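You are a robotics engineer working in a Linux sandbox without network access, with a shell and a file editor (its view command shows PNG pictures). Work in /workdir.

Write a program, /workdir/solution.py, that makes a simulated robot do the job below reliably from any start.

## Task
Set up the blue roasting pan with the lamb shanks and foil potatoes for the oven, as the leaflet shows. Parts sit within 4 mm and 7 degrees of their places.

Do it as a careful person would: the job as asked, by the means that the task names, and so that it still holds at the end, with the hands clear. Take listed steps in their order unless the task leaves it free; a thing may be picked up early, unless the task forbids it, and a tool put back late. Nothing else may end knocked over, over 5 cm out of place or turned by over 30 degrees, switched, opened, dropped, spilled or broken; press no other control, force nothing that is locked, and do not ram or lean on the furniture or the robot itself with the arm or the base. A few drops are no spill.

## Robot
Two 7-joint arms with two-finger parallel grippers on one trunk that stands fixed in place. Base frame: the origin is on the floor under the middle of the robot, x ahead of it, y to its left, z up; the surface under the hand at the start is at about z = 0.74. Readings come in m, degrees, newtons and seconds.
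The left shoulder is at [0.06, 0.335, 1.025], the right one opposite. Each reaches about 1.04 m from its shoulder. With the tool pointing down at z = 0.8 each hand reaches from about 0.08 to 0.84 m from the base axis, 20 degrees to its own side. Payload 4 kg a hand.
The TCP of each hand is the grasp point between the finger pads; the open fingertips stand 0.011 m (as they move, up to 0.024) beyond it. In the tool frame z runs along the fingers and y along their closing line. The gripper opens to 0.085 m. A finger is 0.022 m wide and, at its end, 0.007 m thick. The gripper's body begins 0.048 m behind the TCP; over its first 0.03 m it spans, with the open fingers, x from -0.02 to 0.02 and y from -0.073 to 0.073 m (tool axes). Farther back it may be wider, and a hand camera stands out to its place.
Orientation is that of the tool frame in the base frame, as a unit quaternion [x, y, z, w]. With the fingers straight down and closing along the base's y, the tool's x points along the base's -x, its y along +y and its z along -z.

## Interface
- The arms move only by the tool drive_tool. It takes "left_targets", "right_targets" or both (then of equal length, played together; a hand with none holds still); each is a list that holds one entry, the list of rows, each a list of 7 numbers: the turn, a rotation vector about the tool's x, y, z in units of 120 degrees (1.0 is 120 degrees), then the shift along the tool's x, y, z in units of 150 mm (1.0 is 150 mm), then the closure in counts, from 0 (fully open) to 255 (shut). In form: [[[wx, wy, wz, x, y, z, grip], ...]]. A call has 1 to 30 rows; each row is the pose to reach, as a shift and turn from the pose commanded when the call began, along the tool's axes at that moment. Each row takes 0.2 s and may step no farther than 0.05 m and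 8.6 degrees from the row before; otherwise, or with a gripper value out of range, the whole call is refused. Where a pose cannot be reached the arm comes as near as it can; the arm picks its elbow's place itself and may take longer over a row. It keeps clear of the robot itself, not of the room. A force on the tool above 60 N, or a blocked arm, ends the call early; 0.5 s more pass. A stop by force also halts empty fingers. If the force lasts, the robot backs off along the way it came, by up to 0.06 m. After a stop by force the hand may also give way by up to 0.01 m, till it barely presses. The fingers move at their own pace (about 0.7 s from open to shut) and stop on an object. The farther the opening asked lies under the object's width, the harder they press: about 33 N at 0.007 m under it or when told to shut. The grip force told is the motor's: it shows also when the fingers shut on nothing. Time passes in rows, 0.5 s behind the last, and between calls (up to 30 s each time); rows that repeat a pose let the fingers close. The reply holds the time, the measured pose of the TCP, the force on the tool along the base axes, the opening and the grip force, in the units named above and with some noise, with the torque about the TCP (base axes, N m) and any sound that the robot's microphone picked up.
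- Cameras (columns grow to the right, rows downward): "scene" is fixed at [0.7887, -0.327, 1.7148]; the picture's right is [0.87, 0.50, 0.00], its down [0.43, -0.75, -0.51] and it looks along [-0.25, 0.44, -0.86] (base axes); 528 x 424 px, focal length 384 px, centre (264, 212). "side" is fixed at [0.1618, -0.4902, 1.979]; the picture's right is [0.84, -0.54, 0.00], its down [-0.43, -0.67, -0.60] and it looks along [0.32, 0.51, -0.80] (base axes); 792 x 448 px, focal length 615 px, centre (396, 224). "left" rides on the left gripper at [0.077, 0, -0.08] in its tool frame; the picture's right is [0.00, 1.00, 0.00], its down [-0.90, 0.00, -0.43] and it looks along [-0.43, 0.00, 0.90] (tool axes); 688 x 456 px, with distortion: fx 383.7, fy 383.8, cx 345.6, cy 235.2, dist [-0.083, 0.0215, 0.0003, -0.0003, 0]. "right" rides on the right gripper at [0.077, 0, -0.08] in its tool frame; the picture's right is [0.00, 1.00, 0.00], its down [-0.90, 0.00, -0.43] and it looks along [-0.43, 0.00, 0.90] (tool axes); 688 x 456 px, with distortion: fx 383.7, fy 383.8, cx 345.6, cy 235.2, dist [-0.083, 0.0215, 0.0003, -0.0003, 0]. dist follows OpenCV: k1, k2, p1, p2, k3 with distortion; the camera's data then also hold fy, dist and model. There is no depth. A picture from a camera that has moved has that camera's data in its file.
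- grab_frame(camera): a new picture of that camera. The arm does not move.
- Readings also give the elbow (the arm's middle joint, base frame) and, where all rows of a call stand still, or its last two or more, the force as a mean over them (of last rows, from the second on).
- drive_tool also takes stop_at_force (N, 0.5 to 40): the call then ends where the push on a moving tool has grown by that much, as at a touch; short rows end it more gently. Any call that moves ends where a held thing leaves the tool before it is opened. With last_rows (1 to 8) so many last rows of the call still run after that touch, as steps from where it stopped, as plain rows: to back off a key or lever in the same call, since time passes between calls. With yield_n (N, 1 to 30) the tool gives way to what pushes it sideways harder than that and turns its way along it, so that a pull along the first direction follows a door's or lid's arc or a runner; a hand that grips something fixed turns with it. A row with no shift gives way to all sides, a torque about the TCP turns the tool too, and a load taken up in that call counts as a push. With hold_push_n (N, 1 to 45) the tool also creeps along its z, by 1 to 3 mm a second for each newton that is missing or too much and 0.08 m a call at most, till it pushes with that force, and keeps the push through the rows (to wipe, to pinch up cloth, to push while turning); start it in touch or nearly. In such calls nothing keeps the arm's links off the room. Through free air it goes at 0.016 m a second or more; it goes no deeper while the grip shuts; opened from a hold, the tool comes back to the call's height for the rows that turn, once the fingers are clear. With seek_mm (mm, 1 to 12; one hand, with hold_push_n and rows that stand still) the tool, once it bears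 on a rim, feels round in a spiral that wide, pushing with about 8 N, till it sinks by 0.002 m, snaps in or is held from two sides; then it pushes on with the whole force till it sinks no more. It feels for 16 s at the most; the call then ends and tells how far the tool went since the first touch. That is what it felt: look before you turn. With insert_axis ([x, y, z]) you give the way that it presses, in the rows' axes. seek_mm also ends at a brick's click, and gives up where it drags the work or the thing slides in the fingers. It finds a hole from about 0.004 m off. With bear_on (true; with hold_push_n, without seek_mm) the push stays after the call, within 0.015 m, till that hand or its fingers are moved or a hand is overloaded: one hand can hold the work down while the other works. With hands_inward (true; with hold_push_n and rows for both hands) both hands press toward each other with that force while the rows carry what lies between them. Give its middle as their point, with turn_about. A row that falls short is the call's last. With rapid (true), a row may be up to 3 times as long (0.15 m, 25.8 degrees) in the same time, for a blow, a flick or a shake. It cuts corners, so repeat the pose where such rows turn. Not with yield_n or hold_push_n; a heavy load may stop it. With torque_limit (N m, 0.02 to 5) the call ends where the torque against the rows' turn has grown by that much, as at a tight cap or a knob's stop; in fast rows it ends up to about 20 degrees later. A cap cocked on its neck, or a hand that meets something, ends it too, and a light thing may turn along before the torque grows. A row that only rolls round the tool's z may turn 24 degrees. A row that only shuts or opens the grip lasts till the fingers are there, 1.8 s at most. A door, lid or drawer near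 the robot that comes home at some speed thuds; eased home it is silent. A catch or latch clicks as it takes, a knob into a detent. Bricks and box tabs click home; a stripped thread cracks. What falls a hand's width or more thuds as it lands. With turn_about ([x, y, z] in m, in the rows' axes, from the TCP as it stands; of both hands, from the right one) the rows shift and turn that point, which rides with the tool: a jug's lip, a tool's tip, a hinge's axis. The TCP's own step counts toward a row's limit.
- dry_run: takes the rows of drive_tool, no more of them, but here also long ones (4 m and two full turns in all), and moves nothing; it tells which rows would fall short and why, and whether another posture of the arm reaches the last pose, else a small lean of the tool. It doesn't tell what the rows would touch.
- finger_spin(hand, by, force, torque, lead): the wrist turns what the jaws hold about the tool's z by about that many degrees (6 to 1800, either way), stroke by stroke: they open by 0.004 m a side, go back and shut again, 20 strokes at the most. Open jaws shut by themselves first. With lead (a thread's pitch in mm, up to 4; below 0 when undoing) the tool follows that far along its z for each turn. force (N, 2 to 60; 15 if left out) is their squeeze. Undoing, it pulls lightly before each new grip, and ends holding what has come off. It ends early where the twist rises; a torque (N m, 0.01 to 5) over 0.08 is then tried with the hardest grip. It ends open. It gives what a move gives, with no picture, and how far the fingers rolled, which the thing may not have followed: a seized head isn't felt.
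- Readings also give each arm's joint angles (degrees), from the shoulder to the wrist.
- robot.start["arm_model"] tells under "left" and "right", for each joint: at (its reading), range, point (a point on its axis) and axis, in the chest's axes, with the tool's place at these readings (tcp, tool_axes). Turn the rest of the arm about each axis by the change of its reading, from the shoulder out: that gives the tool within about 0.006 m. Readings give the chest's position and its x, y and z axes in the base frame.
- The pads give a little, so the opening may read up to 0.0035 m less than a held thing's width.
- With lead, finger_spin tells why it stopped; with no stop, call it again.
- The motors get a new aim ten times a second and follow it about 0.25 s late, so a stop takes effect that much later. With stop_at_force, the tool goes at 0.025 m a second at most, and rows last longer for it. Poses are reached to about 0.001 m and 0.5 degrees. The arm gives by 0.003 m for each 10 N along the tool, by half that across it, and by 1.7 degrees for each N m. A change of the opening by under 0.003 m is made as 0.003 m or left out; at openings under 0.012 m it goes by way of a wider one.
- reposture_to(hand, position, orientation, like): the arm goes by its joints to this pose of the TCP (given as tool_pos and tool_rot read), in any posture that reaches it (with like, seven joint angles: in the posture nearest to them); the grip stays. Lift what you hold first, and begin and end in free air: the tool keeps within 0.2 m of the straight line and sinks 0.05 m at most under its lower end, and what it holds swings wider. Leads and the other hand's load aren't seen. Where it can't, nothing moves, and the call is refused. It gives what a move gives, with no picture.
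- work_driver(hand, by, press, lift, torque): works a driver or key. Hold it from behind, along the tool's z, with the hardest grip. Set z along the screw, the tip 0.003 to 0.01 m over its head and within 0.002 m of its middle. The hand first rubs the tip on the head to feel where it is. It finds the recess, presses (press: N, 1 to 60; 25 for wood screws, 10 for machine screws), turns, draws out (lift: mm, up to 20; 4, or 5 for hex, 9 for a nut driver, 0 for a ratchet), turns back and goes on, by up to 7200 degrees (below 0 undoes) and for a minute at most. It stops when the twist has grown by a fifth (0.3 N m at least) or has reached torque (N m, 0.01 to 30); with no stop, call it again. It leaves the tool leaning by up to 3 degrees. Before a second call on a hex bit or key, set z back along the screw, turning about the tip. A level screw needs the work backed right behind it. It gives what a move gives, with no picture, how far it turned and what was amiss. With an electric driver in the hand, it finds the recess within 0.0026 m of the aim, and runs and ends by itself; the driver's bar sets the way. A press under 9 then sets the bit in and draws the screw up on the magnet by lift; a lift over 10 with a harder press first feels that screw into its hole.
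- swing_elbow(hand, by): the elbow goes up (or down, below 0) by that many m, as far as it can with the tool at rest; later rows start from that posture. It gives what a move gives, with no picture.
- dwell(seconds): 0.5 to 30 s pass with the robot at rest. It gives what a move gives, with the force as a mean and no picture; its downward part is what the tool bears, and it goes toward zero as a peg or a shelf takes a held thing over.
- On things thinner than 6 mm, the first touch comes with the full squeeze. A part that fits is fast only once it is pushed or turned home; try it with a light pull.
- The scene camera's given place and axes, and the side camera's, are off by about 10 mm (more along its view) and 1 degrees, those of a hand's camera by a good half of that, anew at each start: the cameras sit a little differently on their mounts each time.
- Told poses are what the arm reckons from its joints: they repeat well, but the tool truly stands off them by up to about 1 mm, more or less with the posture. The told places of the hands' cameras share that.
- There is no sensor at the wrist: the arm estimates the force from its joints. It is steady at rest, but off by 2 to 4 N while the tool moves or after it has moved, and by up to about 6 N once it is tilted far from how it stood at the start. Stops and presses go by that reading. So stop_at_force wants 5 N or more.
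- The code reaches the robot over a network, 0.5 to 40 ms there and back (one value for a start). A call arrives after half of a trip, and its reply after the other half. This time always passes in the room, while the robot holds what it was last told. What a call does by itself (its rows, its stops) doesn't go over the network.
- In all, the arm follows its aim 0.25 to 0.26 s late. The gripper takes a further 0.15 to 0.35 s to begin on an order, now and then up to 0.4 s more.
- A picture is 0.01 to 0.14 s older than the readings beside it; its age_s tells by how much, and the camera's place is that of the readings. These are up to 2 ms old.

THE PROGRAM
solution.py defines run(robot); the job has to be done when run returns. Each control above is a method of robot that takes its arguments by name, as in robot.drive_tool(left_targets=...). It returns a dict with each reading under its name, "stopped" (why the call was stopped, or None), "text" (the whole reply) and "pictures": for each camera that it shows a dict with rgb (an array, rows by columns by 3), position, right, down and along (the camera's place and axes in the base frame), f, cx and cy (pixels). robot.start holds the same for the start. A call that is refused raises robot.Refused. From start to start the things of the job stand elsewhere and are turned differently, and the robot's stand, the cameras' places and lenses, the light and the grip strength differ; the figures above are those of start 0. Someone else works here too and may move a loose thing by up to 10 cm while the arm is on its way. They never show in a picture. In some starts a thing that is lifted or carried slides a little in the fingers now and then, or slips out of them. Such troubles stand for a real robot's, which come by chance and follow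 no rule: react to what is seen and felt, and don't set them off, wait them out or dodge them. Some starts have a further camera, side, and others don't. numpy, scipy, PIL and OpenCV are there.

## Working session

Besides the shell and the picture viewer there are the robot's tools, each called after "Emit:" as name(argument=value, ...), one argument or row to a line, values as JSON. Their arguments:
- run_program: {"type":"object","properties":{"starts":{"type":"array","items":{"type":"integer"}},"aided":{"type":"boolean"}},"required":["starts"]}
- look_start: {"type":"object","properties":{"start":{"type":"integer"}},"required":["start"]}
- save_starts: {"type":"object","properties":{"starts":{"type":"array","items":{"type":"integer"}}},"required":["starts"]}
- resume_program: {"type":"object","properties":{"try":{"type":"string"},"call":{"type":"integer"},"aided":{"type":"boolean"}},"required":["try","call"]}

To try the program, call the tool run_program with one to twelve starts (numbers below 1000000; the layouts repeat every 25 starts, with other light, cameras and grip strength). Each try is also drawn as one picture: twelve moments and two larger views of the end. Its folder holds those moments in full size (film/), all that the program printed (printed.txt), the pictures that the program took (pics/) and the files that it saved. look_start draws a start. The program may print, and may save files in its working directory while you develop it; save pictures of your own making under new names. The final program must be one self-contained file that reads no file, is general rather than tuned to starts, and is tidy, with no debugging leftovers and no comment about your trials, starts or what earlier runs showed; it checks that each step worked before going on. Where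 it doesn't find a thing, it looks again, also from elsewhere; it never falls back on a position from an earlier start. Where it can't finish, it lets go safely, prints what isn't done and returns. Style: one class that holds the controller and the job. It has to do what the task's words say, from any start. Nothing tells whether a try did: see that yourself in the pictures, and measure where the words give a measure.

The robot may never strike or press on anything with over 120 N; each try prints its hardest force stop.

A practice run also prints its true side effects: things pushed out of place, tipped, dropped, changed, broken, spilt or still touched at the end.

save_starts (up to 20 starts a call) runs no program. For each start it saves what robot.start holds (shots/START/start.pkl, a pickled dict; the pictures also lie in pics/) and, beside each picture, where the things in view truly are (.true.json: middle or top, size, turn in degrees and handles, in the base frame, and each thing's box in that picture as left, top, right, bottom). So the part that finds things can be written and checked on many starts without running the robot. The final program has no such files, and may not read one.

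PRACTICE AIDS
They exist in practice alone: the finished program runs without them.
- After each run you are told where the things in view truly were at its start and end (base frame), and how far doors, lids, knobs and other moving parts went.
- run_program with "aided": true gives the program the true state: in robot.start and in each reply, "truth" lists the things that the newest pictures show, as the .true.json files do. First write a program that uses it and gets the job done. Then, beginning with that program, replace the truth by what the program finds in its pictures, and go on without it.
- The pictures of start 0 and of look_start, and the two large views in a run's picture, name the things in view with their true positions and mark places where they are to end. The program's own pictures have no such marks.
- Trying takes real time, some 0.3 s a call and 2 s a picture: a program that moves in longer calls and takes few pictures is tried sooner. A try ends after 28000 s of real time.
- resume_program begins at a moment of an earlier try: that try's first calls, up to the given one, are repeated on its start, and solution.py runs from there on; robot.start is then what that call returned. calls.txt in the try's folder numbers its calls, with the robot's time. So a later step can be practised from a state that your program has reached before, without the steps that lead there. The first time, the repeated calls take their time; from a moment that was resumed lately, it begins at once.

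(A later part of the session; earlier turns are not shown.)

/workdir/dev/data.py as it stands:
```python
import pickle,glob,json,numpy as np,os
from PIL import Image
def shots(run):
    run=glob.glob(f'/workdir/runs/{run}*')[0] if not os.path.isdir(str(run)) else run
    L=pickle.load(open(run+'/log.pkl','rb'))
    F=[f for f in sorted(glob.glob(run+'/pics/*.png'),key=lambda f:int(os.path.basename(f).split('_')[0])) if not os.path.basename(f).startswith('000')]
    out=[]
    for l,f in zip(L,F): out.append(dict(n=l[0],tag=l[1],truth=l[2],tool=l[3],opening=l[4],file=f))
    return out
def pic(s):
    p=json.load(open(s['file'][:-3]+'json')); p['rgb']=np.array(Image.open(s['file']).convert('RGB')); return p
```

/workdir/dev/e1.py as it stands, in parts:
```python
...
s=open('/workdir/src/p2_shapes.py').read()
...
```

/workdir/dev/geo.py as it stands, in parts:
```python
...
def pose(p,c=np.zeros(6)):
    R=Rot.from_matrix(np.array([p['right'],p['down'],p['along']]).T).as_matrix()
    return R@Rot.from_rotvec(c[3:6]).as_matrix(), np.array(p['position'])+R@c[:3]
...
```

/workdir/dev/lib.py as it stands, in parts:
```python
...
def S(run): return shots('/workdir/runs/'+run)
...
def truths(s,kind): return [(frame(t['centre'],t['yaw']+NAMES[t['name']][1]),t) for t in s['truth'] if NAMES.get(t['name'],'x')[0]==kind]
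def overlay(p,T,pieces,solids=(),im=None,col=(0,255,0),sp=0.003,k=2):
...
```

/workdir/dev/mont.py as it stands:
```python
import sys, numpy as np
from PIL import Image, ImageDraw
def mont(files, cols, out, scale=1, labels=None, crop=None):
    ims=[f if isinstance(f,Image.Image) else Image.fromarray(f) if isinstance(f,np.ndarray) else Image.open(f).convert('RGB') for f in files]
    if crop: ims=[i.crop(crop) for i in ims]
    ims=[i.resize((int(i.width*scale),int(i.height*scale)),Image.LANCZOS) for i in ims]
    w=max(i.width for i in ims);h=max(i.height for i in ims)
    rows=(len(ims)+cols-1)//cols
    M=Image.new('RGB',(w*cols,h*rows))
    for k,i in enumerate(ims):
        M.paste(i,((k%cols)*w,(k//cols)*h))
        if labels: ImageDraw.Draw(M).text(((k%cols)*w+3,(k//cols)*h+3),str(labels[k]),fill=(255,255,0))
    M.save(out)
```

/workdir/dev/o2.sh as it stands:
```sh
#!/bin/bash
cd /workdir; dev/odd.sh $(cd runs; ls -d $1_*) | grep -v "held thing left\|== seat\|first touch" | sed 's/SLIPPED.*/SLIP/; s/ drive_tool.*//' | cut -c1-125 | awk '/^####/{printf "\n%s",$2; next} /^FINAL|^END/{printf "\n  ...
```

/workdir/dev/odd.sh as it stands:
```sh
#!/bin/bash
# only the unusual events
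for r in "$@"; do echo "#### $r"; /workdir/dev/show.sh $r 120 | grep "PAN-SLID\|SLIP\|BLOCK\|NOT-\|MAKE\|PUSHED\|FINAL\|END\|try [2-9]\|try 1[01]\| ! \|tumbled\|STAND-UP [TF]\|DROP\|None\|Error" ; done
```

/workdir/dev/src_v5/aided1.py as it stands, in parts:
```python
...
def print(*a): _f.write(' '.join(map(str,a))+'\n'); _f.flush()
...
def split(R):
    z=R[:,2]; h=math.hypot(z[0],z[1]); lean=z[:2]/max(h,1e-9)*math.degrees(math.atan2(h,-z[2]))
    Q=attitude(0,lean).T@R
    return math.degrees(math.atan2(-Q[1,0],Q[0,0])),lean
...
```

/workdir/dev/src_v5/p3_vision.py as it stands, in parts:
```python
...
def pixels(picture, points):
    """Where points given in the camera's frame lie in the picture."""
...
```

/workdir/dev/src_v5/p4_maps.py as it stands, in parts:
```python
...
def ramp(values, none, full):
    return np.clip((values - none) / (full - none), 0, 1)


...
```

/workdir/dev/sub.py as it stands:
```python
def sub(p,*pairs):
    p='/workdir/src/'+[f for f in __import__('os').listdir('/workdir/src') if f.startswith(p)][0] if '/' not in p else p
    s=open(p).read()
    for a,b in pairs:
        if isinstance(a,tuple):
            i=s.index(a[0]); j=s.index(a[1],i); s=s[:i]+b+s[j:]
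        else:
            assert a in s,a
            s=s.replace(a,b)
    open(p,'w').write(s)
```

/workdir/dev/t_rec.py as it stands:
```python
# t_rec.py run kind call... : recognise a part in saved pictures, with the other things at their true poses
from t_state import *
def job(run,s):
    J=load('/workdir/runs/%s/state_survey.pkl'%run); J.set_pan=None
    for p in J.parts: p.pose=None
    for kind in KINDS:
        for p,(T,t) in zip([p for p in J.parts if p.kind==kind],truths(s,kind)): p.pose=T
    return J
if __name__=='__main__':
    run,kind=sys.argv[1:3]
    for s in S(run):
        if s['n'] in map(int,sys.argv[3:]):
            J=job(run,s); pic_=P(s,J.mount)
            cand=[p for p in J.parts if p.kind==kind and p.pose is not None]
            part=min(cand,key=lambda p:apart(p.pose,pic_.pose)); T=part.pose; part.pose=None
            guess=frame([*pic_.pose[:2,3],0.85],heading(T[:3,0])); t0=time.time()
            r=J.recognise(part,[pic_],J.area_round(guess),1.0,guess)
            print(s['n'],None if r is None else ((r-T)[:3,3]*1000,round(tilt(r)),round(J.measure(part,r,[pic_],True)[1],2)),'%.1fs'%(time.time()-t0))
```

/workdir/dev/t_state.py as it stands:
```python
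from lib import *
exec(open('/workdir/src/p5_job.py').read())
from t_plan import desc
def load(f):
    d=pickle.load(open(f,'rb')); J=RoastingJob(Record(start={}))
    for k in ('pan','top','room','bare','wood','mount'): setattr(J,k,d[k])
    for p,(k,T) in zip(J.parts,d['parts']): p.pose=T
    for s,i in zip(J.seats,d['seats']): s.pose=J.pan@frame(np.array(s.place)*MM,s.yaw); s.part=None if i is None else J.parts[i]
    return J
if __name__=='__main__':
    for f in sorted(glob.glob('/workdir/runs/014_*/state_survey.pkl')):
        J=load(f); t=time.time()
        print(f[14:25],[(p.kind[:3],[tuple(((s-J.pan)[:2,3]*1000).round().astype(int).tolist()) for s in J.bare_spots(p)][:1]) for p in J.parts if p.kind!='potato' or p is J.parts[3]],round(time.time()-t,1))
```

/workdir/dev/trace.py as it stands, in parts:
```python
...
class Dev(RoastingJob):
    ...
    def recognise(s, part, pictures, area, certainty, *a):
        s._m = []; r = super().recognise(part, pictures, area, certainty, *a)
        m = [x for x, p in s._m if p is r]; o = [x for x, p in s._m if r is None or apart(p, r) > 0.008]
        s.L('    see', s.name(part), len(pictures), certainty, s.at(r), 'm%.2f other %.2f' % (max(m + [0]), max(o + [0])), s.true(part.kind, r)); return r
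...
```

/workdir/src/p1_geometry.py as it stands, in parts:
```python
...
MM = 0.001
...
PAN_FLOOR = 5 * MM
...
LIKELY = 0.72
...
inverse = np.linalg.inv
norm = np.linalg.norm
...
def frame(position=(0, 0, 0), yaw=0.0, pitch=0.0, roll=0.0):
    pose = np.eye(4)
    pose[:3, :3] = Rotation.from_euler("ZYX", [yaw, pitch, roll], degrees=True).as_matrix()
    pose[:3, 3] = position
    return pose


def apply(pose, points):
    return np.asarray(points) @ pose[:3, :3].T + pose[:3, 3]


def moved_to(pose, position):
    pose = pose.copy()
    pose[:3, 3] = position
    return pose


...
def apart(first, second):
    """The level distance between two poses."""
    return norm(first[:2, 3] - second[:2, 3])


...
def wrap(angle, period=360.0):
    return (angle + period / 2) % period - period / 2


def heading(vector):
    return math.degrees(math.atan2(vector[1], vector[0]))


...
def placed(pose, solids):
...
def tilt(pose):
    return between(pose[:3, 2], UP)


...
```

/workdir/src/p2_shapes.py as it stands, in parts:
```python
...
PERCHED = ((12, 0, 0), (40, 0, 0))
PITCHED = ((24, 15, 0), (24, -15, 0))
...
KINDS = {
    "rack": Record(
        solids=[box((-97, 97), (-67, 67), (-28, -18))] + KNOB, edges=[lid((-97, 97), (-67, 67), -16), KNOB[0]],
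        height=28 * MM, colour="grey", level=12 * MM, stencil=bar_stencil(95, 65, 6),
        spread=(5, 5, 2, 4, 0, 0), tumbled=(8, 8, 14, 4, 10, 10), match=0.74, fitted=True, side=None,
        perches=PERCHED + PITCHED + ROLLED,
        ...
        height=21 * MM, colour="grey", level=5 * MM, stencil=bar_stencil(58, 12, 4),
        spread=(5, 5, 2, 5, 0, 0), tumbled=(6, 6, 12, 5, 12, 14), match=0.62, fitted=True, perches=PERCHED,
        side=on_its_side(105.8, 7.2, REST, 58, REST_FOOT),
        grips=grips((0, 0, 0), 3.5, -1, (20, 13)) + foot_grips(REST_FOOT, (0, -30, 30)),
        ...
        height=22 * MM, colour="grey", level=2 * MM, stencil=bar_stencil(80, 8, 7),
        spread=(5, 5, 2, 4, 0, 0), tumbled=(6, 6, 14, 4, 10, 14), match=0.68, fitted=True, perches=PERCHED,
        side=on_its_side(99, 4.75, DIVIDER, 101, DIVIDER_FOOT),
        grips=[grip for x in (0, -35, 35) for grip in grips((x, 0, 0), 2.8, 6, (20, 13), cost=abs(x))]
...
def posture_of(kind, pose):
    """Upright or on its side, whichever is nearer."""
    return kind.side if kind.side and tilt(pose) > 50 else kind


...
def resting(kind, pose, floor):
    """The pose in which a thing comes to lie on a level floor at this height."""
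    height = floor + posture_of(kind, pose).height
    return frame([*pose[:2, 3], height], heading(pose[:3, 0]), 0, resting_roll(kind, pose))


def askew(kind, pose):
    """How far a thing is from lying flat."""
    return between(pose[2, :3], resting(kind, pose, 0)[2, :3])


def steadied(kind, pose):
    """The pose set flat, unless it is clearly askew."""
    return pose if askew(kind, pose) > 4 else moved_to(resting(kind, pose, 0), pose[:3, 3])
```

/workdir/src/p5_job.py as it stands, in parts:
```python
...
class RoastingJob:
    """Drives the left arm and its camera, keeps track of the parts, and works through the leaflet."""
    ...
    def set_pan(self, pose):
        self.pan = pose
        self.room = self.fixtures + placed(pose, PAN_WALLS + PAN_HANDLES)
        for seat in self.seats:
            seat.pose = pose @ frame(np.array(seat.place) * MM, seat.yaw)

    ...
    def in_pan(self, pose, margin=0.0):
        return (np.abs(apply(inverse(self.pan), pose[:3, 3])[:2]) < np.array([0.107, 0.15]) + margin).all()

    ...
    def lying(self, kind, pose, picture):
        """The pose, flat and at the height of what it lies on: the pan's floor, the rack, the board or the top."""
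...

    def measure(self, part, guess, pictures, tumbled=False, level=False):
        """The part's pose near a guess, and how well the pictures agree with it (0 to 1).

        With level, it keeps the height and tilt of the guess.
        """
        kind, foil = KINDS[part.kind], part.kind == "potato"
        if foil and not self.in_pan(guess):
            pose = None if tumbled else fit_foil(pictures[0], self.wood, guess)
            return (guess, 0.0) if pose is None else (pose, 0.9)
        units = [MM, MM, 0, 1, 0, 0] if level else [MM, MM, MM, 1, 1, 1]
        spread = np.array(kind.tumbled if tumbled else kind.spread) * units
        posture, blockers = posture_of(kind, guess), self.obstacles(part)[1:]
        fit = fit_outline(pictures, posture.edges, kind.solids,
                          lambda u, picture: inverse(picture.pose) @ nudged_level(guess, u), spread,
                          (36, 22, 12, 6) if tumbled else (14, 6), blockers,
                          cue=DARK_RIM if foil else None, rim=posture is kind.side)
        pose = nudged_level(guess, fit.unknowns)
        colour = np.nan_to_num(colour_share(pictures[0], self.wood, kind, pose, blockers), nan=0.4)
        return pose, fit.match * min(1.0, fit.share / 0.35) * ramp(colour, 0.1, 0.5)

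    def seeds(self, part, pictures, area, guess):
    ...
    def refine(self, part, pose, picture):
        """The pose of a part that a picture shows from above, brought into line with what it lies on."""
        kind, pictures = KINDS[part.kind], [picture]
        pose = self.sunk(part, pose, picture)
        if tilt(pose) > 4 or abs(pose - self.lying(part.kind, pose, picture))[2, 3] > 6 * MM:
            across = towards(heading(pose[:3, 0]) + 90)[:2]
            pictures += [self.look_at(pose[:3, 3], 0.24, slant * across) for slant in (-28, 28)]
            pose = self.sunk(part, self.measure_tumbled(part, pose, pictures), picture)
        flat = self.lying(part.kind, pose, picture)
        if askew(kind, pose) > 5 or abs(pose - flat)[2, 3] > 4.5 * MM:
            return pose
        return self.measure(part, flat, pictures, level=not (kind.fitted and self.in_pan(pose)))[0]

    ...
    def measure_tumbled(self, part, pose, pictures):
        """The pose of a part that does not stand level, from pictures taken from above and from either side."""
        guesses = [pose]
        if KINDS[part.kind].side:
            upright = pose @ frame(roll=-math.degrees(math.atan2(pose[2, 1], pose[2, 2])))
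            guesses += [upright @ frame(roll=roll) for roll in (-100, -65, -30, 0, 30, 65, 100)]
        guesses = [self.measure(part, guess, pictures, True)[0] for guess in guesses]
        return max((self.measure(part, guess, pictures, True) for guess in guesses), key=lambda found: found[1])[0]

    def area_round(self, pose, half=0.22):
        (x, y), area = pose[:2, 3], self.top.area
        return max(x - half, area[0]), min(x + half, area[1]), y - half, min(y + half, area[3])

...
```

```bash
cd /workdir; for r in 505 510; do echo "## $r"; awk '/seat rest/{f=1} f' runs/034_start$r/dev.txt | grep -v "   refresh\|    rim\|close_in\|stopped in row" | cut -c1-135 | head -42; done; dev/o2.sh 034 | grep -v "start505\|start510" | sed 's/ T \[[^|]*//g' | cut -c1-1200
```

```text
## 505
102 t=169 == seat rest (46, 76, 21) try 1 cpu 25
105 t=174     see rest7 1 1.0 [-255.7  151.5   17.3] 83.4 m0.89 other 0.54 TRUE-off [-1.  -2.4 -1.3] -0 tilt 0
105 t=174     refine rest7 1 [-255.7  151.5   16. ] 83.4 m0.89 TRUE-off [-1.  -2.4  0. ] -0 tilt 0
105 t=174 take rest7 c11 d0 x0 w4 o20 r20 (0,0) -> [45.8 76.1 21. ] 90.1
111 t=182   took 0.004 TRUE-off [-0.6 -0.2 -0.1] -0 tilt 0
114 t=188 DROPPED rest 0.83 [ 46.2  75.5 121.8] 90.2 TRUE-off [ -0.4 -28.2 -88.7] -1 tilt 106
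116 t=191   released 0.02 TRUE-off [ -1.  -28.7 -13. ] -1 tilt 106
122 t=198     see rest7 1 1.0 [86.6 77.7 22. ] 89.8 T14 m0.71 other 0.63 TRUE-off [ -2.5  12.1 -14. ] -1 tilt 106
125 t=201     see rest7 1 1.0 [72.4 76.   2.3] 88.8 T111 m0.75 other 0.73 TRUE-off [-0.8 -2.2  5.7] 0 tilt 106
131 t=209   tumbled rest7 [73.9 78.7 10.8] 89.3 T56 TRUE-off [-3.5 -0.7 -2.8] -0 tilt 106
131 t=209 == seat rest (46, 76, 21) try 2 cpu 31
131 t=209 STAND-UP? rest7 [73.9 78.7 10.8] 89.3 T56
131 t=209 STAND-UP False [73.9 78.7 10.8] 89.3 T56 TRUE-off [-3.5 -0.7 -2.8] -0 tilt 106
131 t=209 take rest7 c63 d0 x0 w4 o13 r20 (0,0) -> [45.8 76.1 21. ] 90.1
137 t=222   NOT-TAKEN 0.0132 TRUE-off [ -0.8 -59.7 -43. ] 1 tilt 106
143 t=230     see rest7 1 1.0 [74.4 77.3  6.4] 90.2 T106 m0.66 other 0.37 TRUE-off [-2.1 -1.1  1.6] -0 tilt 106
149 t=239   tumbled rest7 [74.6 78.9 10.7] 90.2 T54 TRUE-off [-3.7 -0.9 -2.7] -0 tilt 106
149 t=239 == seat rest (46, 76, 21) try 3 cpu 35
149 t=239 STAND-UP? rest7 [74.6 78.9 10.7] 90.2 T54
149 t=239 STAND-UP False [74.6 78.9 10.7] 90.2 T54 TRUE-off [-3.7 -0.9 -2.7] -0 tilt 106
149 t=239 take rest7 c31 d0 x0 w4 o13 r20 (-10,0) -> [45.8 76.1 21. ] 90.1
155 t=252   NOT-TAKEN 0.0128 TRUE-off [-14.2 -60.3 -42.7] -0 tilt 106
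161 t=260     see rest7 1 1.0 [74.7 77.3  6.3] 90.3 T106 m0.66 other 0.54 TRUE-off [-2.1 -0.8  1.7] -0 tilt 106
167 t=269   tumbled rest7 [74.8 78.9 10. ] 90.4 T54 TRUE-off [-3.7 -0.7 -2. ] -0 tilt 106
167 t=269 == seat rest (46, 76, 21) try 4 cpu 40
167 t=269 STAND-UP? rest7 [74.8 78.9 10. ] 90.4 T54
167 t=269 STAND-UP False [74.8 78.9 10. ] 90.4 T54 TRUE-off [-3.7 -0.7 -2. ] -0 tilt 106
167 t=269 take rest7 c37 d0 x0 w4 o13 r20 (10,0) -> [45.8 76.1 21. ] 90.1
173 t=282   NOT-TAKEN 0.0132 TRUE-off [  8.4 -61.2 -42.6] -1 tilt 106
179 t=291     see rest7 1 1.0 [74.6 77.5  6.4] 90.3 T106 m0.66 other 0.40 TRUE-off [-2.3 -0.9  1.6] -0 tilt 106
185 t=299   tumbled rest7 [74.8 78.9 10.1] 90.4 T54 TRUE-off [-3.7 -0.7 -2.1] -0 tilt 106
185 t=299 == seat rest (46, 76, 21) try 5 cpu 44
185 t=299 STAND-UP? rest7 [74.8 78.9 10.1] 90.4 T54
185 t=299 STAND-UP False [74.8 78.9 10.1] 90.4 T54 TRUE-off [-3.7 -0.7 -2.1] -0 tilt 106
185 t=299 take rest7 c65 d0 x0 w4 o13 r20 (0,0) -> [45.8 76.1 21. ] 90.1
191 t=312   NOT-TAKEN 0.0128 TRUE-off [ -3.  -59.5 -41.8] -1 tilt 106
197 t=320     see rest7 1 1.0 [74.7 77.3  6.4] 90.2 T106 m0.67 other 0.65 TRUE-off [-2.1 -0.8  1.6] -0 tilt 106
203 t=328   tumbled rest7 [74.8 79.1 10.3] 90.3 T54 TRUE-off [-4.  -0.7 -2.3] -0 tilt 106
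203 t=328 == seat rest (46, 76, 21) try 6 cpu 48
203 t=328 STAND-UP? rest7 [74.8 79.1 10.3] 90.3 T54
203 t=328 STAND-UP False [74.8 79.1 10.3] 90.3 T54 TRUE-off [-4.  -0.7 -2.3] -0 tilt 106
203 t=328 take rest7 c66 d0 x0 w4 o13 r20 (-20,0) -> [45.8 76.1 21. ] -89.9
## 510
102 t=166 == seat rest (46, 76, 21) try 1 cpu 23
105 t=170     see rest7 1 1.0 [-192.3   78.2   17.4] 138.6 m0.90 other 0.50 TRUE-off [-0.2  0.1 -1.4] -1 tilt 0
105 t=170     refine rest7 1 [-192.3   78.2   16. ] 138.6 m0.89 TRUE-off [-0.2  0.2  0. ] -1 tilt 0
105 t=170 take rest7 c11 d0 x0 w4 o20 r20 (0,0) -> [45.7 76.2 21. ] -89.7
111 t=180   took 0.004 TRUE-off [-0.3 -0.3  0.3] -0 tilt 0
114 t=187 DROPPED rest 0.84 [ 46.1  76.  121.5] 90.2 TRUE-off [  1.1  26.6 -88.4] -3 tilt 106
116 t=190   released 0.02 TRUE-off [  1.4  27.1 -13. ] -3 tilt 106
122 t=196     see rest7 1 1.0 [74.2 74.9  6.8] 87.5 T69 m0.68 other 0.68 TRUE-off [-0.1  1.4  1.2] -1 tilt 106
128 t=204   tumbled rest7 [72.5 75.3  7.1] 87.6 T108 TRUE-off [-0.4 -0.3  0.9] -1 tilt 106
128 t=204     refine rest7 3 [72.7 75.4  6.8] 87.5 T106 m0.64 TRUE-off [-0.5 -0.2  1.2] -1 tilt 106
128 t=204 == seat rest (46, 76, 21) try 2 cpu 28
128 t=204 STAND-UP? rest7 [72.7 75.4  6.8] 87.5 T106
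143 t=227     see rest7 1 1.0 [49.  75.7 25.7] 88.4 T22 m0.79 other 0.62 TRUE-off [ 0.2 -0.8 -2.7] -0 tilt 21
149 t=236   tumbled rest7 [48.5 76.7 23.7] 88.4 T20 TRUE-off [-0.8 -1.3 -0.7] -0 tilt 21
149 t=236 STAND-UP True [48.5 76.7 23.7] 88.4 T20 TRUE-off [-0.8 -1.3 -0.7] -0 tilt 21
149 t=236 == seat rest (46, 76, 21) try 3 cpu 32
149 t=236 STAND-UP? rest7 [48.5 76.7 23.7] 88.4 T20
149 t=236 STAND-UP False [48.5 76.7 23.7] 88.4 T20 TRUE-off [-0.8 -1.3 -0.7] -0 tilt 21
149 t=236 MAKE-WAY rest7
149 t=236 == seat rest (46, 76, 21) try 4 cpu 33
152 t=242     see rest7 1 1.0 [48.8 76.2 26.3] 88.8 T22 m0.83 other 0.55 TRUE-off [-0.3 -1.  -3.3] -1 tilt 21
158 t=248   tumbled rest7 [48.4 76.5 23.5] 88.4 T20 TRUE-off [-0.5 -1.4 -0.5] -0 tilt 21
158 t=248 STAND-UP? rest7 [48.4 76.5 23.5] 88.4 T20
158 t=248 STAND-UP False [48.4 76.5 23.5] 88.4 T20 TRUE-off [-0.5 -1.4 -0.5] -0 tilt 21
158 t=248 MAKE-WAY rest7
158 t=248 == seat rest (46, 76, 21) try 5 cpu 36
161 t=254     see rest7 1 1.0 [48.7 76.1 26.1] 88.8 T22 m0.83 other 0.54 TRUE-off [-0.1 -1.1 -3.1] -1 tilt 21
167 t=261   tumbled rest7 [48.5 76.3 24.1] 88.3 T20 TRUE-off [-0.3 -1.3 -1.1] -0 tilt 21
167 t=261 STAND-UP? rest7 [48.5 76.3 24.1] 88.3 T20
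167 t=261 STAND-UP False [48.5 76.3 24.1] 88.3 T20 TRUE-off [-0.3 -1.3 -1.1] -0 tilt 21
167 t=261 MAKE-WAY rest7
167 t=261 == seat rest (46, 76, 21) try 6 cpu 40
170 t=266     see rest7 1 1.0 [49.  76.  25.8] 88.9 T22 m0.84 other 0.53 TRUE-off [-0.1 -0.8 -2.8] -1 tilt 21
176 t=273   tumbled rest7 [48.6 76.5 23.7] 88.4 T20 TRUE-off [-0.6 -1.2 -0.7] -0 tilt 21
176 t=273 STAND-UP? rest7 [48.6 76.5 23.7] 88.4 T20
176 t=273 STAND-UP False [48.6 76.5 23.7] 88.4 T20 TRUE-off [-0.6 -1.2 -0.7] -0 tilt 21
176 t=273 MAKE-WAY rest7
176 t=273 == seat rest (46, 76, 21) try 7 cpu 43
179 t=278     see rest7 1 1.0 [48.9 75.9 26.1] 88.9 T22 m0.83 other 0.53 TRUE-off [ 0.1 -0.9 -3.1] -1 tilt 21
185 t=285   tumbled rest7 [48.5 76.6 23.3] 88.4 T20 TRUE-off [-0.7 -1.3 -0.3] -0 tilt 21
185 t=285 STAND-UP? rest7 [48.5 76.6 23.3] 88.4 T20
185 t=285 STAND-UP False [48.5 76.6 23.3] 88.4 T20 TRUE-off [-0.7 -1.3 -0.3] -0 tilt 21

034_start504 | 51 DROPPED divider 0.87 [0.1 0.3 115.6] 0.3| 65 tumbled divider8 [-10.3 -3.8 46.2] 4.0 T14| 65 STAND-UP False [-10.3 -3.8 46.2] 4.0 T14|114 DROPPED rest 0.87 [46.9 76.7 120.3] 90.5|128 tumbled rest7 [19.7 76. 6.3] -90.7 T107|143 STAND-UP True [45.7 75.7 22.4] 90.1|155 DROPPED rack 0.96 [-5. -76.8 129.5] 0.1|205 PUSHED rest (46, 76, 21) [1. 1. 0.] |206 DROPPED shank 0.8 [-14.2 105.7 129.9] 0.3|263 DROPPED potato 0.94 [48.4 -105.2 111.5] -0.0|288 NOT-TAKEN 0.068
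   FINAL div(0,1) res(1,1) rac(1,-0) sha(0,-1) sha(2,1) pot(1,0) pot(-0,-2) pot(-1,0) pot(1,-1)
   END t 621.5 calls 415 open 0 tries [3, 2, 2, 2, 1, 4, 1, 1, 1]
   FINAL div(1,0)
   END t 557.1 calls 343 open 8 tries [3, 15, 0, 0, 0, 0, 0, 0, 0]
034_start506 | 51 DROPPED divider 0.97 [-0.1 0.7 113.7] 0.8|103 DROPPED rest 0.81 [46.3 76.9 121.4] 90.2|111 see rest7 1 1.0 None m0.00 other 0.39  |111 see rest7 1 0.72 None m0.00 other 0.41  |123 tumbled rest7 [-11.7 80.6 6.9] -90.4 T108|137 STAND-UP True [16.1 80. 21.5] 91.3|167 DROPPED rack 0.92 [-1.9 -81.2 133.4] 60.6|193 MAKE-WAY shank1 |221 DROPPED shank 0.74 [-27.9 101.7 118.3] -4.6|235 tumbled shank1 [-29.1 102.9 47.5] 3.5 T23|255 MAKE-WAY shank2 |305 DROPPED potato 0.93 [49.3 -104.1 111.9] 0.1|330 NOT-TAKEN 0.0684|418 PAN-SLID [0.6 -0.6] -0.02
   FINAL div(-1,1) res(1,0) rac(0,-0) sha(-1,-1) sha(0,-0) pot(-1,0) pot(2,-1) pot(-0,1) pot(-0,0)
   END t 725.8 calls 479 open 0 tries [2, 3, 2, 3, 2, 3, 2, 1, 3]
034_start507 | 52 DROPPED divider 0.75 [-0.2 -0.2 115.5] 0.1| 66 tumbled divider8 [-12.5 0.9 46.4] 174.5 T14| 66 STAND-UP False [-12.5 0.9 46.4] 174.5 T14|115 DROPPED rest 0.95 [45.4 76.7 121.5] 90.0|166 DROPPED rack 0.91 [-2. -77. 134.2] -0.2|216 PUSHED rest (46, 76, 21) [2. 0. 1.] |217 DROPPED shank 0.81 [-14.1 106.1 129.7] 0.1|230 PUSHED rest (46, 76, 21) [-2. 0. -1.] |276 DROPPED potato 0.89 [49.4 -103.7 113.1] 0.4
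   FINAL div(0,1) res(-0,0) rac(1,0) sha(-1,0) sha(0,0) pot(1,1) pot(-1,-1) pot(-0,2) pot(-0,0)
   END t 619.2 calls 405 open 0 tries [3, 2, 2, 2, 1, 3, 1, 1, 2]
034_start508 | 51 DROPPED divider 0.84 [0.1 1. 114.8] 0.3| 67 NOT-TAKEN 0.0199| 76 NOT-TAKEN 0.0199| 90 NOT-TAKEN 0.0199|104 NOT-TAKEN 0.0199|118 NOT-TAKEN 0.0199|127 NOT-TAKEN 0.0196|141 NOT-TAKEN 0.0203|155 NOT-TAKEN 0.0199|169 NOT-TAKEN 0.0203|185 BLOCKED [3.5 -0.5 20.2] [0.2, -0.7, 0.8] 0.0028|237 DROPPED rest 0.98 [46.2 77.3 122.1] 90.6|288 DROPPED rack 0.95 [-4.4 -77.8 132.2] 0.2|336 tumbled shank1 [-15.2 352.5 33.2] 21.5|345 DROPPED shank 0.89 [-14.6 101.3 125.9] 0.0|411 DROPPED potato 0.78 [37.9 -99.9 113.] 5.6|470 PUSHED potato (48, -110, 28) [1. 1. 0.] |482 NOT-TAKEN 0.0683
   FINAL div(0,1) res(-1,1) rac(0,-1) sha(0,1) sha(1,0) pot(1,0) pot(-0,-2) pot(-1,0) pot(-0,0)
   END t 722.5 calls 520 open 0 tries [12, 2, 2, 3, 1, 2, 1, 1, 2]
   FINAL div(0,0)
   END t 381.7 calls 249 open 8 tries [3, 15, 0, 0, 0, 0, 0, 0, 0]
```

```bash
cd /workdir; awk '/DROPPED divider/{f=1} f' runs/034_start508/dev.txt | grep -v "   refresh\|    rim\|stopped in row" | cut -c1-135 | head -34; cd dev; python3 - <<'E'
from lib import *
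a=[s for s in S('034_start508') if s['n'] in (59,62,66,67)]; b=[s for s in S('034_start505') if 140<s['n']<150]; c=[s for s in S('034_start510') if 140<s['n']<150]
sel=a[:3]+b[-3:]+c[-3:]
mont([pic(s)['rgb'] for s in sel],3,'../view/a.png',0.7,labels=['%d %s'%(s['n'],s['tag']) for s in sel])
E
```

```text
 51 t=92 DROPPED divider 0.84 [  0.1   1.  114.8] 0.3 TRUE-off [ -2.6   1.5 -51.7] -0 tilt 14
 53 t=95   released 0.0199 TRUE-off [-2.7  0.6 23. ] -0 tilt 14
 59 t=99     see divider8 1 1.0 [16.1 -0.7 22.5] 0.2 m0.76 other 0.81 TRUE-off [-13.4   0.1  22.5] -0 tilt 14
 59 t=99     refine divider8 1 [16.3 -0.7 22.4] 0.2 m0.76 TRUE-off [-13.6   0.1  22.6] -0 tilt 14
 59 t=99 == seat divider (0, 0, 22) try 2 cpu 18
 59 t=99 take divider8 c4 d0 x0 w3 o20 r20 (0,0) -> [ 0.  0. 22.] 0.2
 62 t=103     close_in divider8 1 [15.3 -0.9 23.4] -0.6 m0.50 TRUE-off [-12.6   0.1  21.6] 1 tilt 14
 62 t=103     close_in divider8 2 [16.  -1.1 22.4] -0.3 m0.58 TRUE-off [-13.3   0.4  22.6] 0 tilt 14
 67 t=110   NOT-TAKEN 0.0199 TRUE-off [-13.2   0.4 -32.7] 0 tilt 14
 73 t=115     see divider8 1 1.0 [16.7 -0.3 24.2] 0.3 m0.79 other 0.84 TRUE-off [-14.   -0.3  20.8] -0 tilt 14
 73 t=115     refine divider8 1 [16.9 -0.3 23.7] 0.3 m0.78 TRUE-off [-14.1  -0.3  21.3] -0 tilt 14
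 73 t=115 == seat divider (0, 0, 22) try 3 cpu 20
 73 t=115 take divider8 c8 d0 x0 w3 o20 r20 (-10,0) -> [ 0.  0. 22.] 0.2
 76 t=120     close_in divider8 1 [16.7 -1.9 22.7] 0.2 m0.48 TRUE-off [-13.9   1.3  22.3] -0 tilt 14
 76 t=120   NOT-TAKEN 0.0199 TRUE-off [-23.6  -0.2 -33. ] -0 tilt 14
 82 t=125     see divider8 1 1.0 [16.8 -0.5 23.3] 0.2 m0.78 other 0.85 TRUE-off [-14.   -0.1  21.7] -0 tilt 14
 82 t=125     refine divider8 1 [16.8 -0.5 23.3] 0.2 m0.78 TRUE-off [-14.   -0.1  21.7] -0 tilt 14
 82 t=125 == seat divider (0, 0, 22) try 4 cpu 22
 82 t=125 take divider8 c8 d0 x0 w3 o20 r20 (10,0) -> [ 0.  0. 22.] 0.2
 85 t=130     close_in divider8 1 [15.2 -0.1 24.6] 0.4 m0.58 TRUE-off [-12.4  -0.5  20.4] -0 tilt 14
 85 t=130     close_in divider8 2 [16.6 -0.3 23.3] 0.3 m0.65 TRUE-off [-13.9  -0.2  21.7] -0 tilt 14
 90 t=137   NOT-TAKEN 0.0199 TRUE-off [ -4.7   0.8 -32.7] -0 tilt 14
 96 t=141     see divider8 1 1.0 [16.4 -0.2 24.5] 0.6 m0.77 other 0.85 TRUE-off [-13.7   0.7  20.5] -1 tilt 14
 96 t=141     refine divider8 1 [16.7 -0.2 23.3] 0.6 m0.77 TRUE-off [-14.    0.7  21.7] -1 tilt 14
 96 t=141 == seat divider (0, 0, 22) try 5 cpu 24
 96 t=141 take divider8 c12 d0 x0 w3 o20 r20 (20,0) -> [ 0.  0. 22.] 0.2
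 99 t=145     close_in divider8 1 [17.1 -0.4 24.7] -0.1 m0.70 TRUE-off [-14.3   0.7  20.3] 0 tilt 14
 99 t=145     close_in divider8 2 [17.2 -0.4 23.3] 0.1 m0.66 TRUE-off [-14.5   0.8  21.7] -0 tilt 14
104 t=152   NOT-TAKEN 0.0199 TRUE-off [  5.3   0.2 -30.2] -0 tilt 14
110 t=157     see divider8 1 1.0 [16.4  0.7 24.5] 0.6 m0.77 other 0.84 TRUE-off [-13.6  -0.1  20.5] -1 tilt 14
110 t=157     refine divider8 1 [16.6  0.7 23.4] 0.6 m0.77 TRUE-off [-13.9  -0.2  21.6] -1 tilt 14
110 t=157 == seat divider (0, 0, 22) try 6 cpu 26
110 t=157 take divider8 c16 d0 x0 w3 o20 r20 (30,0) -> [ 0.  0. 22.] 0.2
113 t=161     close_in divider8 1 [17.1  0.7 25.2] 0.7 m0.68 TRUE-off [-14.4  -0.1  19.8] -1 tilt 14
```

View /workdir/view/a.png

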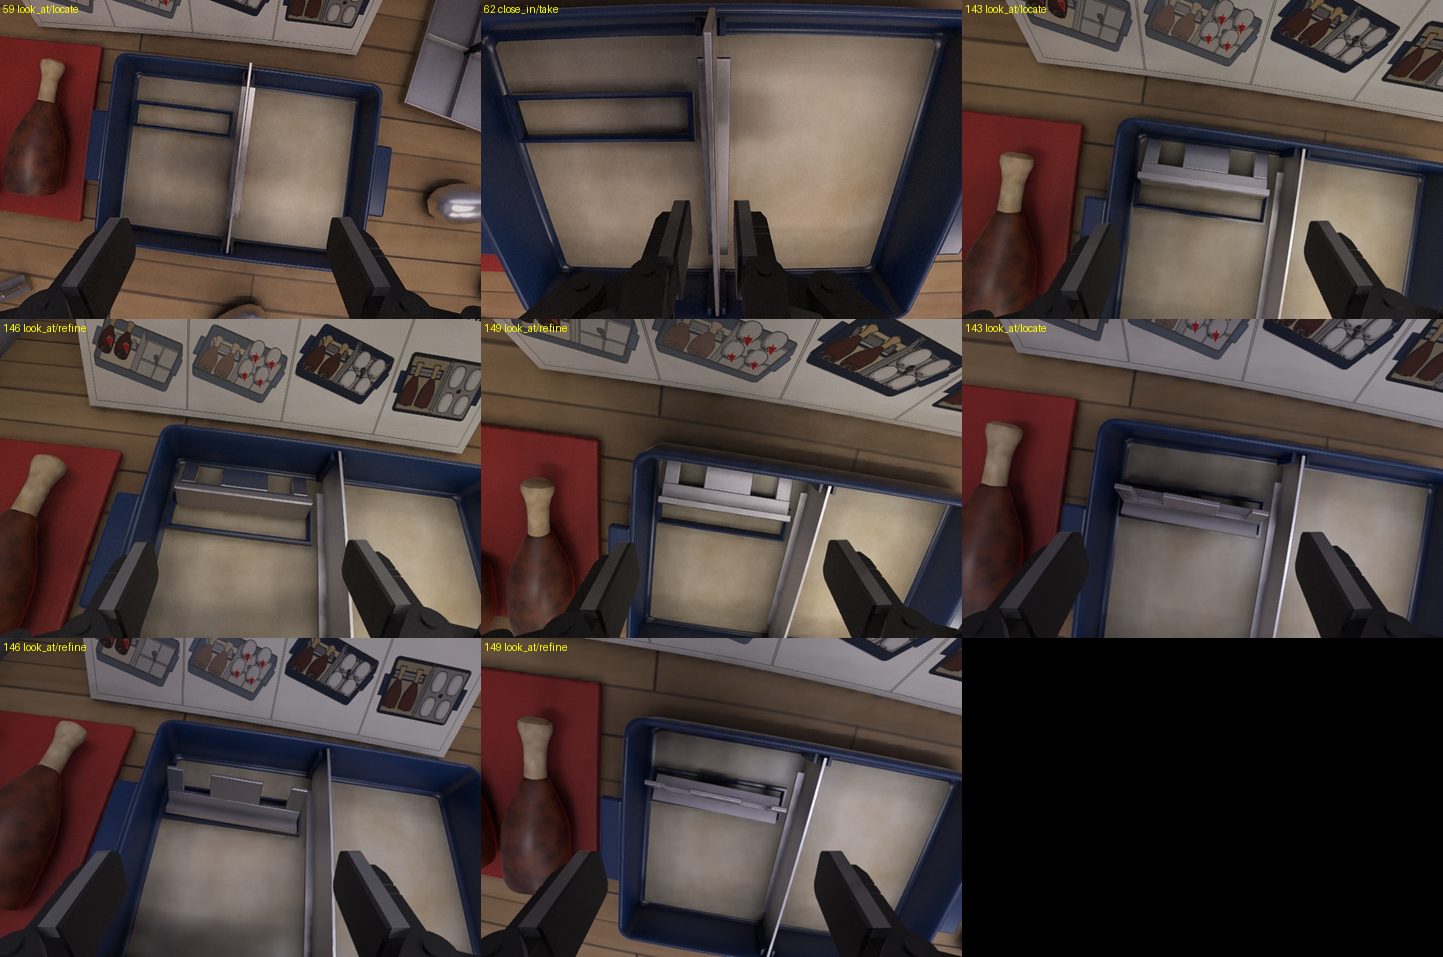

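```bash
cd /workdir/dev; cat > t_tum.py <<'E'
# every multi-view measurement of a thin part in the saved runs: hypotheses against the truth
from t_rec import *
import os,re
from multiprocessing import Pool
def cases(minrun):
    for run in sorted(os.listdir('/workdir/runs')):
        if int(run[:3])<minrun or not os.path.exists('/workdir/runs/%s/state_survey.pkl'%run): continue
        seen=set()
        for l in open('/workdir/runs/%s/dev.txt'%run):
            m=re.match(r' *(\d+) t=\d+ +tumbled (divider|rest|rack)\d \[(.*?)\] (\S+)( T\d+)?.*tilt (\d+)',l)
            if m:
                key=(m[2],m[6],round(float(m[3].split()[0])/5))
                if key not in seen: seen.add(key); yield run,int(m[1]),m[2],int(m[6])
def setup(run,n,kind):
    sh=[s for s in S(run) if s['n']<=n][-3:]
    J=job(run,sh[0]); ps=[P(s,J.mount) for s in sh]
    part=[p for p in J.parts if p.kind==kind][0]; T=part.pose; part.pose=None
    return J,part,ps,T
def go(c):
    run,n,kind,tl=c
    try: J,part,ps,T=setup(run,n,kind)
    except Exception as e: return c,'skip '+repr(e)
    if T is None: return c,'no truth'
    guess=frame([*ps[0].pose[:2,3],0.85],heading(T[:3,0])); t0=time.time()
    r=J.recognise(part,ps[:1],J.area_round(guess),LIKELY,guess)
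    if r is None: return c,'not recognised'
    it=iter(ps[1:]); J.look_at=lambda *a: next(it)
    q=J.refine(part,r,ps[0])
    return c,'see T%3.0f %s -> T%3.0f %s %s %.0fs'%(tilt(r),((r-T)[:3,3]*1000).round(),tilt(q),((q-T)[:3,3]*1000).round(),'OK' if abs(tilt(q)-tl)<7 and norm((q-T)[:3,3])<0.006 else 'BAD',time.time()-t0)
if __name__=='__main__':
    with Pool(2) as p:
        for c,o in p.imap(go,list(cases(int(sys.argv[1])))): print(*c,o,flush=True)
E
timeout 570 python3 t_tum.py 15
```

```text
multiprocessing.pool.RemoteTraceback: 
"""
Traceback (most recent call last):
  File "/workdir/dev/t_tum.py", line 25, in go
    r=J.recognise(part,ps[:1],J.area_round(guess),LIKELY,guess)
  File "<string>", line 314, in recognise
  File "<string>", line 304, in attempt
AttributeError: 'types.SimpleNamespace' object has no attribute 'right'
"""

The above exception was the direct cause of the following exception:

Traceback (most recent call last):
  File "/workdir/dev/t_tum.py", line 32, in <module>
    for c,o in p.imap(go,list(cases(int(sys.argv[1])))): print(*c,o,flush=True)
               ~~~~~~^^^^^^^^^^^^^^^^^^^^^^^^^^^^^^^^^^
AttributeError: 'types.SimpleNamespace' object has no attribute 'right'
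```

```bash
cd /workdir/dev; sed -i 's/    J=load(.\/workdir\/runs\/%s\/state_survey.pkl.%run); J.set_pan=None/&; J.top.right=J.pan[1,3]-0.56/' t_rec.py; timeout 570 python3 t_tum.py 15 | tee tum0.txt
```

```text
019_start17 39 divider 18 see T  0 [  7.  -1. -29.] -> T  0 [  7.  -1. -30.] BAD 1s
024_start221 76 rest 106 see T108 [ 0. -1.  1.] -> T106 [-1. -1. -1.] OK 4s
028_start316 192 divider 0 see T  5 [ -1.  -8. -14.] -> T  0 [ 1. -0.  0.] OK 6s
028_start316 276 divider 100 see T 99 [ 1.  2. -3.] -> T101 [-0.  0. -1.] OK 5s
028_start316 290 divider 90 see T 99 [0. 0. 0.] -> T 91 [-0.  0. -0.] OK 4s
033_start502 67 divider 91 see T 91 [-0. -0. -0.] -> T 90 [-1. -1.  1.] OK 5s
033_start502 91 divider 99 see T 99 [ 0. -1. -2.] -> T 99 [-1. -1. -0.] OK 5s
034_start504 65 divider 14 see T  2 [-10.  -1.  -7.] -> T 14 [-1. -0.  0.] OK 6s
034_start504 128 rest 106 see T106 [-1. -0. -2.] -> T106 [-1. -0. -2.] OK 5s
034_start505 65 divider 14 see T 12 [-3.  1. -1.] -> T 15 [-1.  2.  0.] OK 6s
034_start505 131 rest 106 see T113 [-2.  1. -4.] -> T 56 [-1.  4.  3.] BAD 4s
034_start505 256 rest 106 see T106 [-1.  2. -2.] -> T106 [-1.  2. -2.] OK 4s
034_start506 123 rest 106 see T106 [-1. -0. -2.] -> T106 [-1.  0. -2.] OK 4s
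034_start507 66 divider 15 see T 10 [-4.  0. -2.] -> T 14 [-1.  0.  0.] OK 7s
034_start510 65 divider 14 see T 11 [ 2.  0. -3.] -> T 14 [-1. -0.  1.] OK 8s
034_start510 128 rest 106 see T 82 [ 2.  0. -2.] -> T 55 [ 4. 12. -3.] BAD 4s
034_start510 149 rest 21 see T 22 [-1. -0.  3.] -> T 20 [-1.  1.  1.] OK 3s
```

```bash
cd /workdir/dev; python3 - <<'E'
from sub import sub
sub('p2',
("match=0.62, fitted=True, perches=PERCHED,\n","match=0.62, fitted=True, perches=PERCHED + PITCHED,\n"),
("match=0.68, fitted=True, perches=PERCHED,\n","match=0.68, fitted=True, perches=PERCHED + PITCHED,\n"),
('''def steadied(kind, pose):
    """The pose set flat, unless it is clearly askew."""
    return pose if askew(kind, pose) > 4 else moved_to(resting(kind, pose, 0), pose[:3, 3])
''','''def roll_of(pose):
    return math.degrees(math.atan2(pose[2, 1], pose[2, 2]))


def steadied(kind, pose):
    """The pose set flat, unless it is clearly askew. A thin part that only leans is righted as the fingers close."""
    if kind.side and abs(roll_of(pose)) < 26:
        pose = pose @ frame([0, 0, 10 * MM], roll=-roll_of(pose)) @ frame([0, 0, -10 * MM])
    return pose if askew(kind, pose) > 4 else moved_to(resting(kind, pose, 0), pose[:3, 3])
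'''))
sub('p5',
('''    def measure(self, part, guess''','''    def clash(self, kind, pose):
        """How far a thing at this pose would reach through the top, the pan's floor or its wall."""
        corners = np.vstack([piece.corners for piece in placed(inverse(self.pan) @ pose, kind.solids)])
        outside = (np.abs(corners[:, :2]) - [0.105, 0.148]).max(axis=1)
        under = np.where(outside < 0, 0, -PAN_FLOOR) - corners[:, 2]
        low = outside[corners[:, 2] < 0.04]
        return max(under.max(), min(low.max(initial=0), -low.min(initial=0)))

    def measure(self, part, guess'''),
('''        return pose, fit.match * min(1.0, fit.share / 0.35) * ramp(colour, 0.1, 0.5)
''','''        possible = ramp(self.clash(kind, pose), 25 * MM, 5 * MM)
        return pose, fit.match * min(1.0, fit.share / 0.35) * ramp(colour, 0.1, 0.5) * possible
'''),
('''        if tilt(pose) > 4 or abs(pose - self.lying(part.kind, pose, picture))[2, 3] > 6 * MM:
''','''        perched = abs(pose - self.lying(part.kind, pose, picture))[2, 3] > 6 * MM
        if tilt(pose) > 4 or perched or kind.fitted and part.failed and self.in_pan(pose):
'''),
("upright = pose @ frame(roll=-math.degrees(math.atan2(pose[2, 1], pose[2, 2])))","upright = pose @ frame(roll=-roll_of(pose))"))
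E
timeout 570 python3 t_tum.py 15 | tee tum1.txt; timeout 100 python3 t_rec.py 034_start508 divider 59 73 82 96
```

```text
019_start17 39 divider 18 see T 17 [-1. -0. -1.] -> T 18 [-1. -0.  0.] OK 6s
024_start221 76 rest 106 see T108 [ 0. -1.  1.] -> T106 [-1. -1. -1.] OK 4s
028_start316 192 divider 0 see T  5 [ -1.  -8. -14.] -> T  0 [ 1. -0.  0.] OK 7s
028_start316 276 divider 100 see T 10 [-112.  -37.   40.] -> T  3 [-128.  -48.   14.] BAD 5s
028_start316 290 divider 90 see T  5 [-115.  -19.   58.] -> T 11 [-131.  -32.   23.] BAD 4s
033_start502 67 divider 91 see T 91 [-0. -0. -0.] -> T 90 [-1. -1.  1.] OK 5s
033_start502 91 divider 99 see T 99 [ 0. -1. -2.] -> T 99 [-1. -1. -0.] OK 4s
034_start504 65 divider 14 see T 14 [-1. -0. -0.] -> T 14 [-1. -0.  0.] OK 7s
034_start504 128 rest 106 see T106 [-1. -0. -2.] -> T106 [-1. -0. -2.] OK 5s
034_start505 65 divider 14 see T 12 [-3.  1. -1.] -> T 15 [-1.  2.  0.] OK 7s
034_start505 131 rest 106 see T106 [ 3.  1. -2.] -> T140 [4. 1. 5.] BAD 5s
034_start505 256 rest 106 see T106 [-1.  2. -2.] -> T106 [-1.  2. -2.] OK 4s
034_start506 123 rest 106 see T106 [-1. -0. -2.] -> T106 [-1.  0. -2.] OK 4s
034_start507 66 divider 15 see T 13 [-2.  0. -2.] -> T 14 [-1.  0.  0.] OK 8s
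034_start510 65 divider 14 see T 13 [-0.  0. -0.] -> T 14 [-1. -0.  1.] OK 8s
034_start510 128 rest 106 see T106 [ 6.  0. -1.] -> T106 [-0.  1. -1.] OK 4s
034_start510 149 rest 21 see T 22 [-1. -0.  3.] -> T 20 [-1.  1.  1.] OK 4s
59 (array([ 0.44, -0.38, -1.95]), 12, np.float64(0.81)) 2.0s
73 (array([ 1.48, -0.21, -3.  ]), 10, np.float64(0.84)) 2.0s
82 (array([ 1.21, -0.38, -2.93]), 11, np.float64(0.84)) 2.0s
96 (array([ 3.97, -1.09, -5.49]), 7, np.float64(0.85)) 2.0s
```

```bash
cd /workdir/dev; python3 - <<'E'
s=open('t_rec.py').read()
s=s.replace("    for p in J.parts: p.pose=None\n","""    for p in J.parts: p.pose=None
    for T,t in truths(s,'pan'):
        if apart(T,J.pan)>0.003: J.fixtures=J.room[:4]; RoastingJob.set_pan(J,frame([*T[:2,3],0.745],wrap(heading(T[:3,0]),180)))
""")
open('t_rec.py','w').write(s)
E
cat > t_tum2.py <<'E'
from t_tum import *
run,n,kind=sys.argv[1],int(sys.argv[2]),sys.argv[3]
J,part,ps,T=setup(run,n,kind); K=KINDS[kind]
guess=frame([*ps[0].pose[:2,3],0.85],heading(T[:3,0]))
pose=J.recognise(part,ps[:1],J.area_round(guess),LIKELY,guess)
up=pose@frame(roll=-roll_of(pose)); R=[]
for g in [pose]+[up@frame(roll=r) for r in (-100,-65,-30,0,30,65,100)]:
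    a,m=J.measure(part,g,ps,True); b,m2=J.measure(part,a,ps,True)
    print('%4.0f -> %4.0f %.2f -> %4.0f %.2f'%(roll_of(g),roll_of(a),m,roll_of(b),m2),(b-T)[:3,3]*1000,'clash %.1f'%(J.clash(K,b)*1000),[round(float(J.measure(part,b,[p],level=True)[1]),2) for p in ps]); R.append((m2,b))
print('no refit',J.measure(part,pose,ps)[1])
best=max(R,key=lambda r:r[0])[1]
def crop(p,im):
    u=(pixels(p,apply(inverse(p.pose),T[None,:3,3]))[0]*2).astype(int); return np.pad(im,((300,300),(300,300),(0,0)))[u[1]+150:u[1]+450,u[0]+50:u[0]+550]
mont([crop(p,overlay(p,Q,posture_of(K,Q).edges,K.solids)) for Q in (pose,best) for p in ps],3,'../view/a.png',1.0)
E
python3 t_tum2.py 034_start505 131 rest; timeout 500 python3 t_tum.py 28 | head -4
```

```text
 106 ->  140 0.69 ->  140 0.69 [4.09 1.48 4.83] clash 4.6 [0.63, 0.58, 0.68]
-100 -> -123 0.49 -> -123 0.51 [-5.78  4.24 -2.46] clash 7.5 [0.43, 0.29, 0.56]
 -65 ->  -46 0.30 ->  -56 0.52 [-0.63  3.57  2.79] clash 11.2 [0.4, 0.19, 0.36]
 -30 ->  -49 0.04 ->  -56 0.45 [ -0.71 -11.01   2.71] clash 11.4 [0.37, 0.24, 0.28]
   0 ->  -16 0.65 ->  -16 0.65 [ 2.85  3.7  15.47] clash 0.8 [0.52, 0.67, 0.67]
  30 ->   33 0.35 ->   29 0.63 [20.59  6.03 28.53] clash 0.0 [0.58, 0.7, 0.71]
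  65 ->  107 0.62 ->  108 0.62 [-1.34  1.14 -1.71] clash 2.1 [0.64, 0.55, 0.79]
 100 ->  108 0.62 ->  108 0.62 [-1.34  1.14 -1.73] clash 2.1 [0.64, 0.55, 0.79]
no refit 0.6164929642071205
028_start316 192 divider 0 see T  3 [-0.  0. -0.] -> T  0 [ 1. -0.  0.] OK 6s
028_start316 276 divider 100 see T 99 [ 1.  2. -3.] -> T101 [-0.  0. -1.] OK 6s
028_start316 290 divider 90 see T 99 [0. 0. 0.] -> T 91 [-0.  0. -0.] OK 4s
033_start502 67 divider 91 see T 91 [-0. -0. -0.] -> T 90 [-1. -1.  1.] OK 5sTraceback (most recent call last):
  File "/workdir/dev/t_tum.py", line 32, in <module>
    for c,o in p.imap(go,list(cases(int(sys.argv[1])))): print(*c,o,flush=True)
                                                         ~~~~~^^^^^^^^^^^^^^^^^
BrokenPipeError: [Errno 32] Broken pipe
Exception ignored on flushing sys.stdout:
BrokenPipeError: [Errno 32] Broken pipe
```

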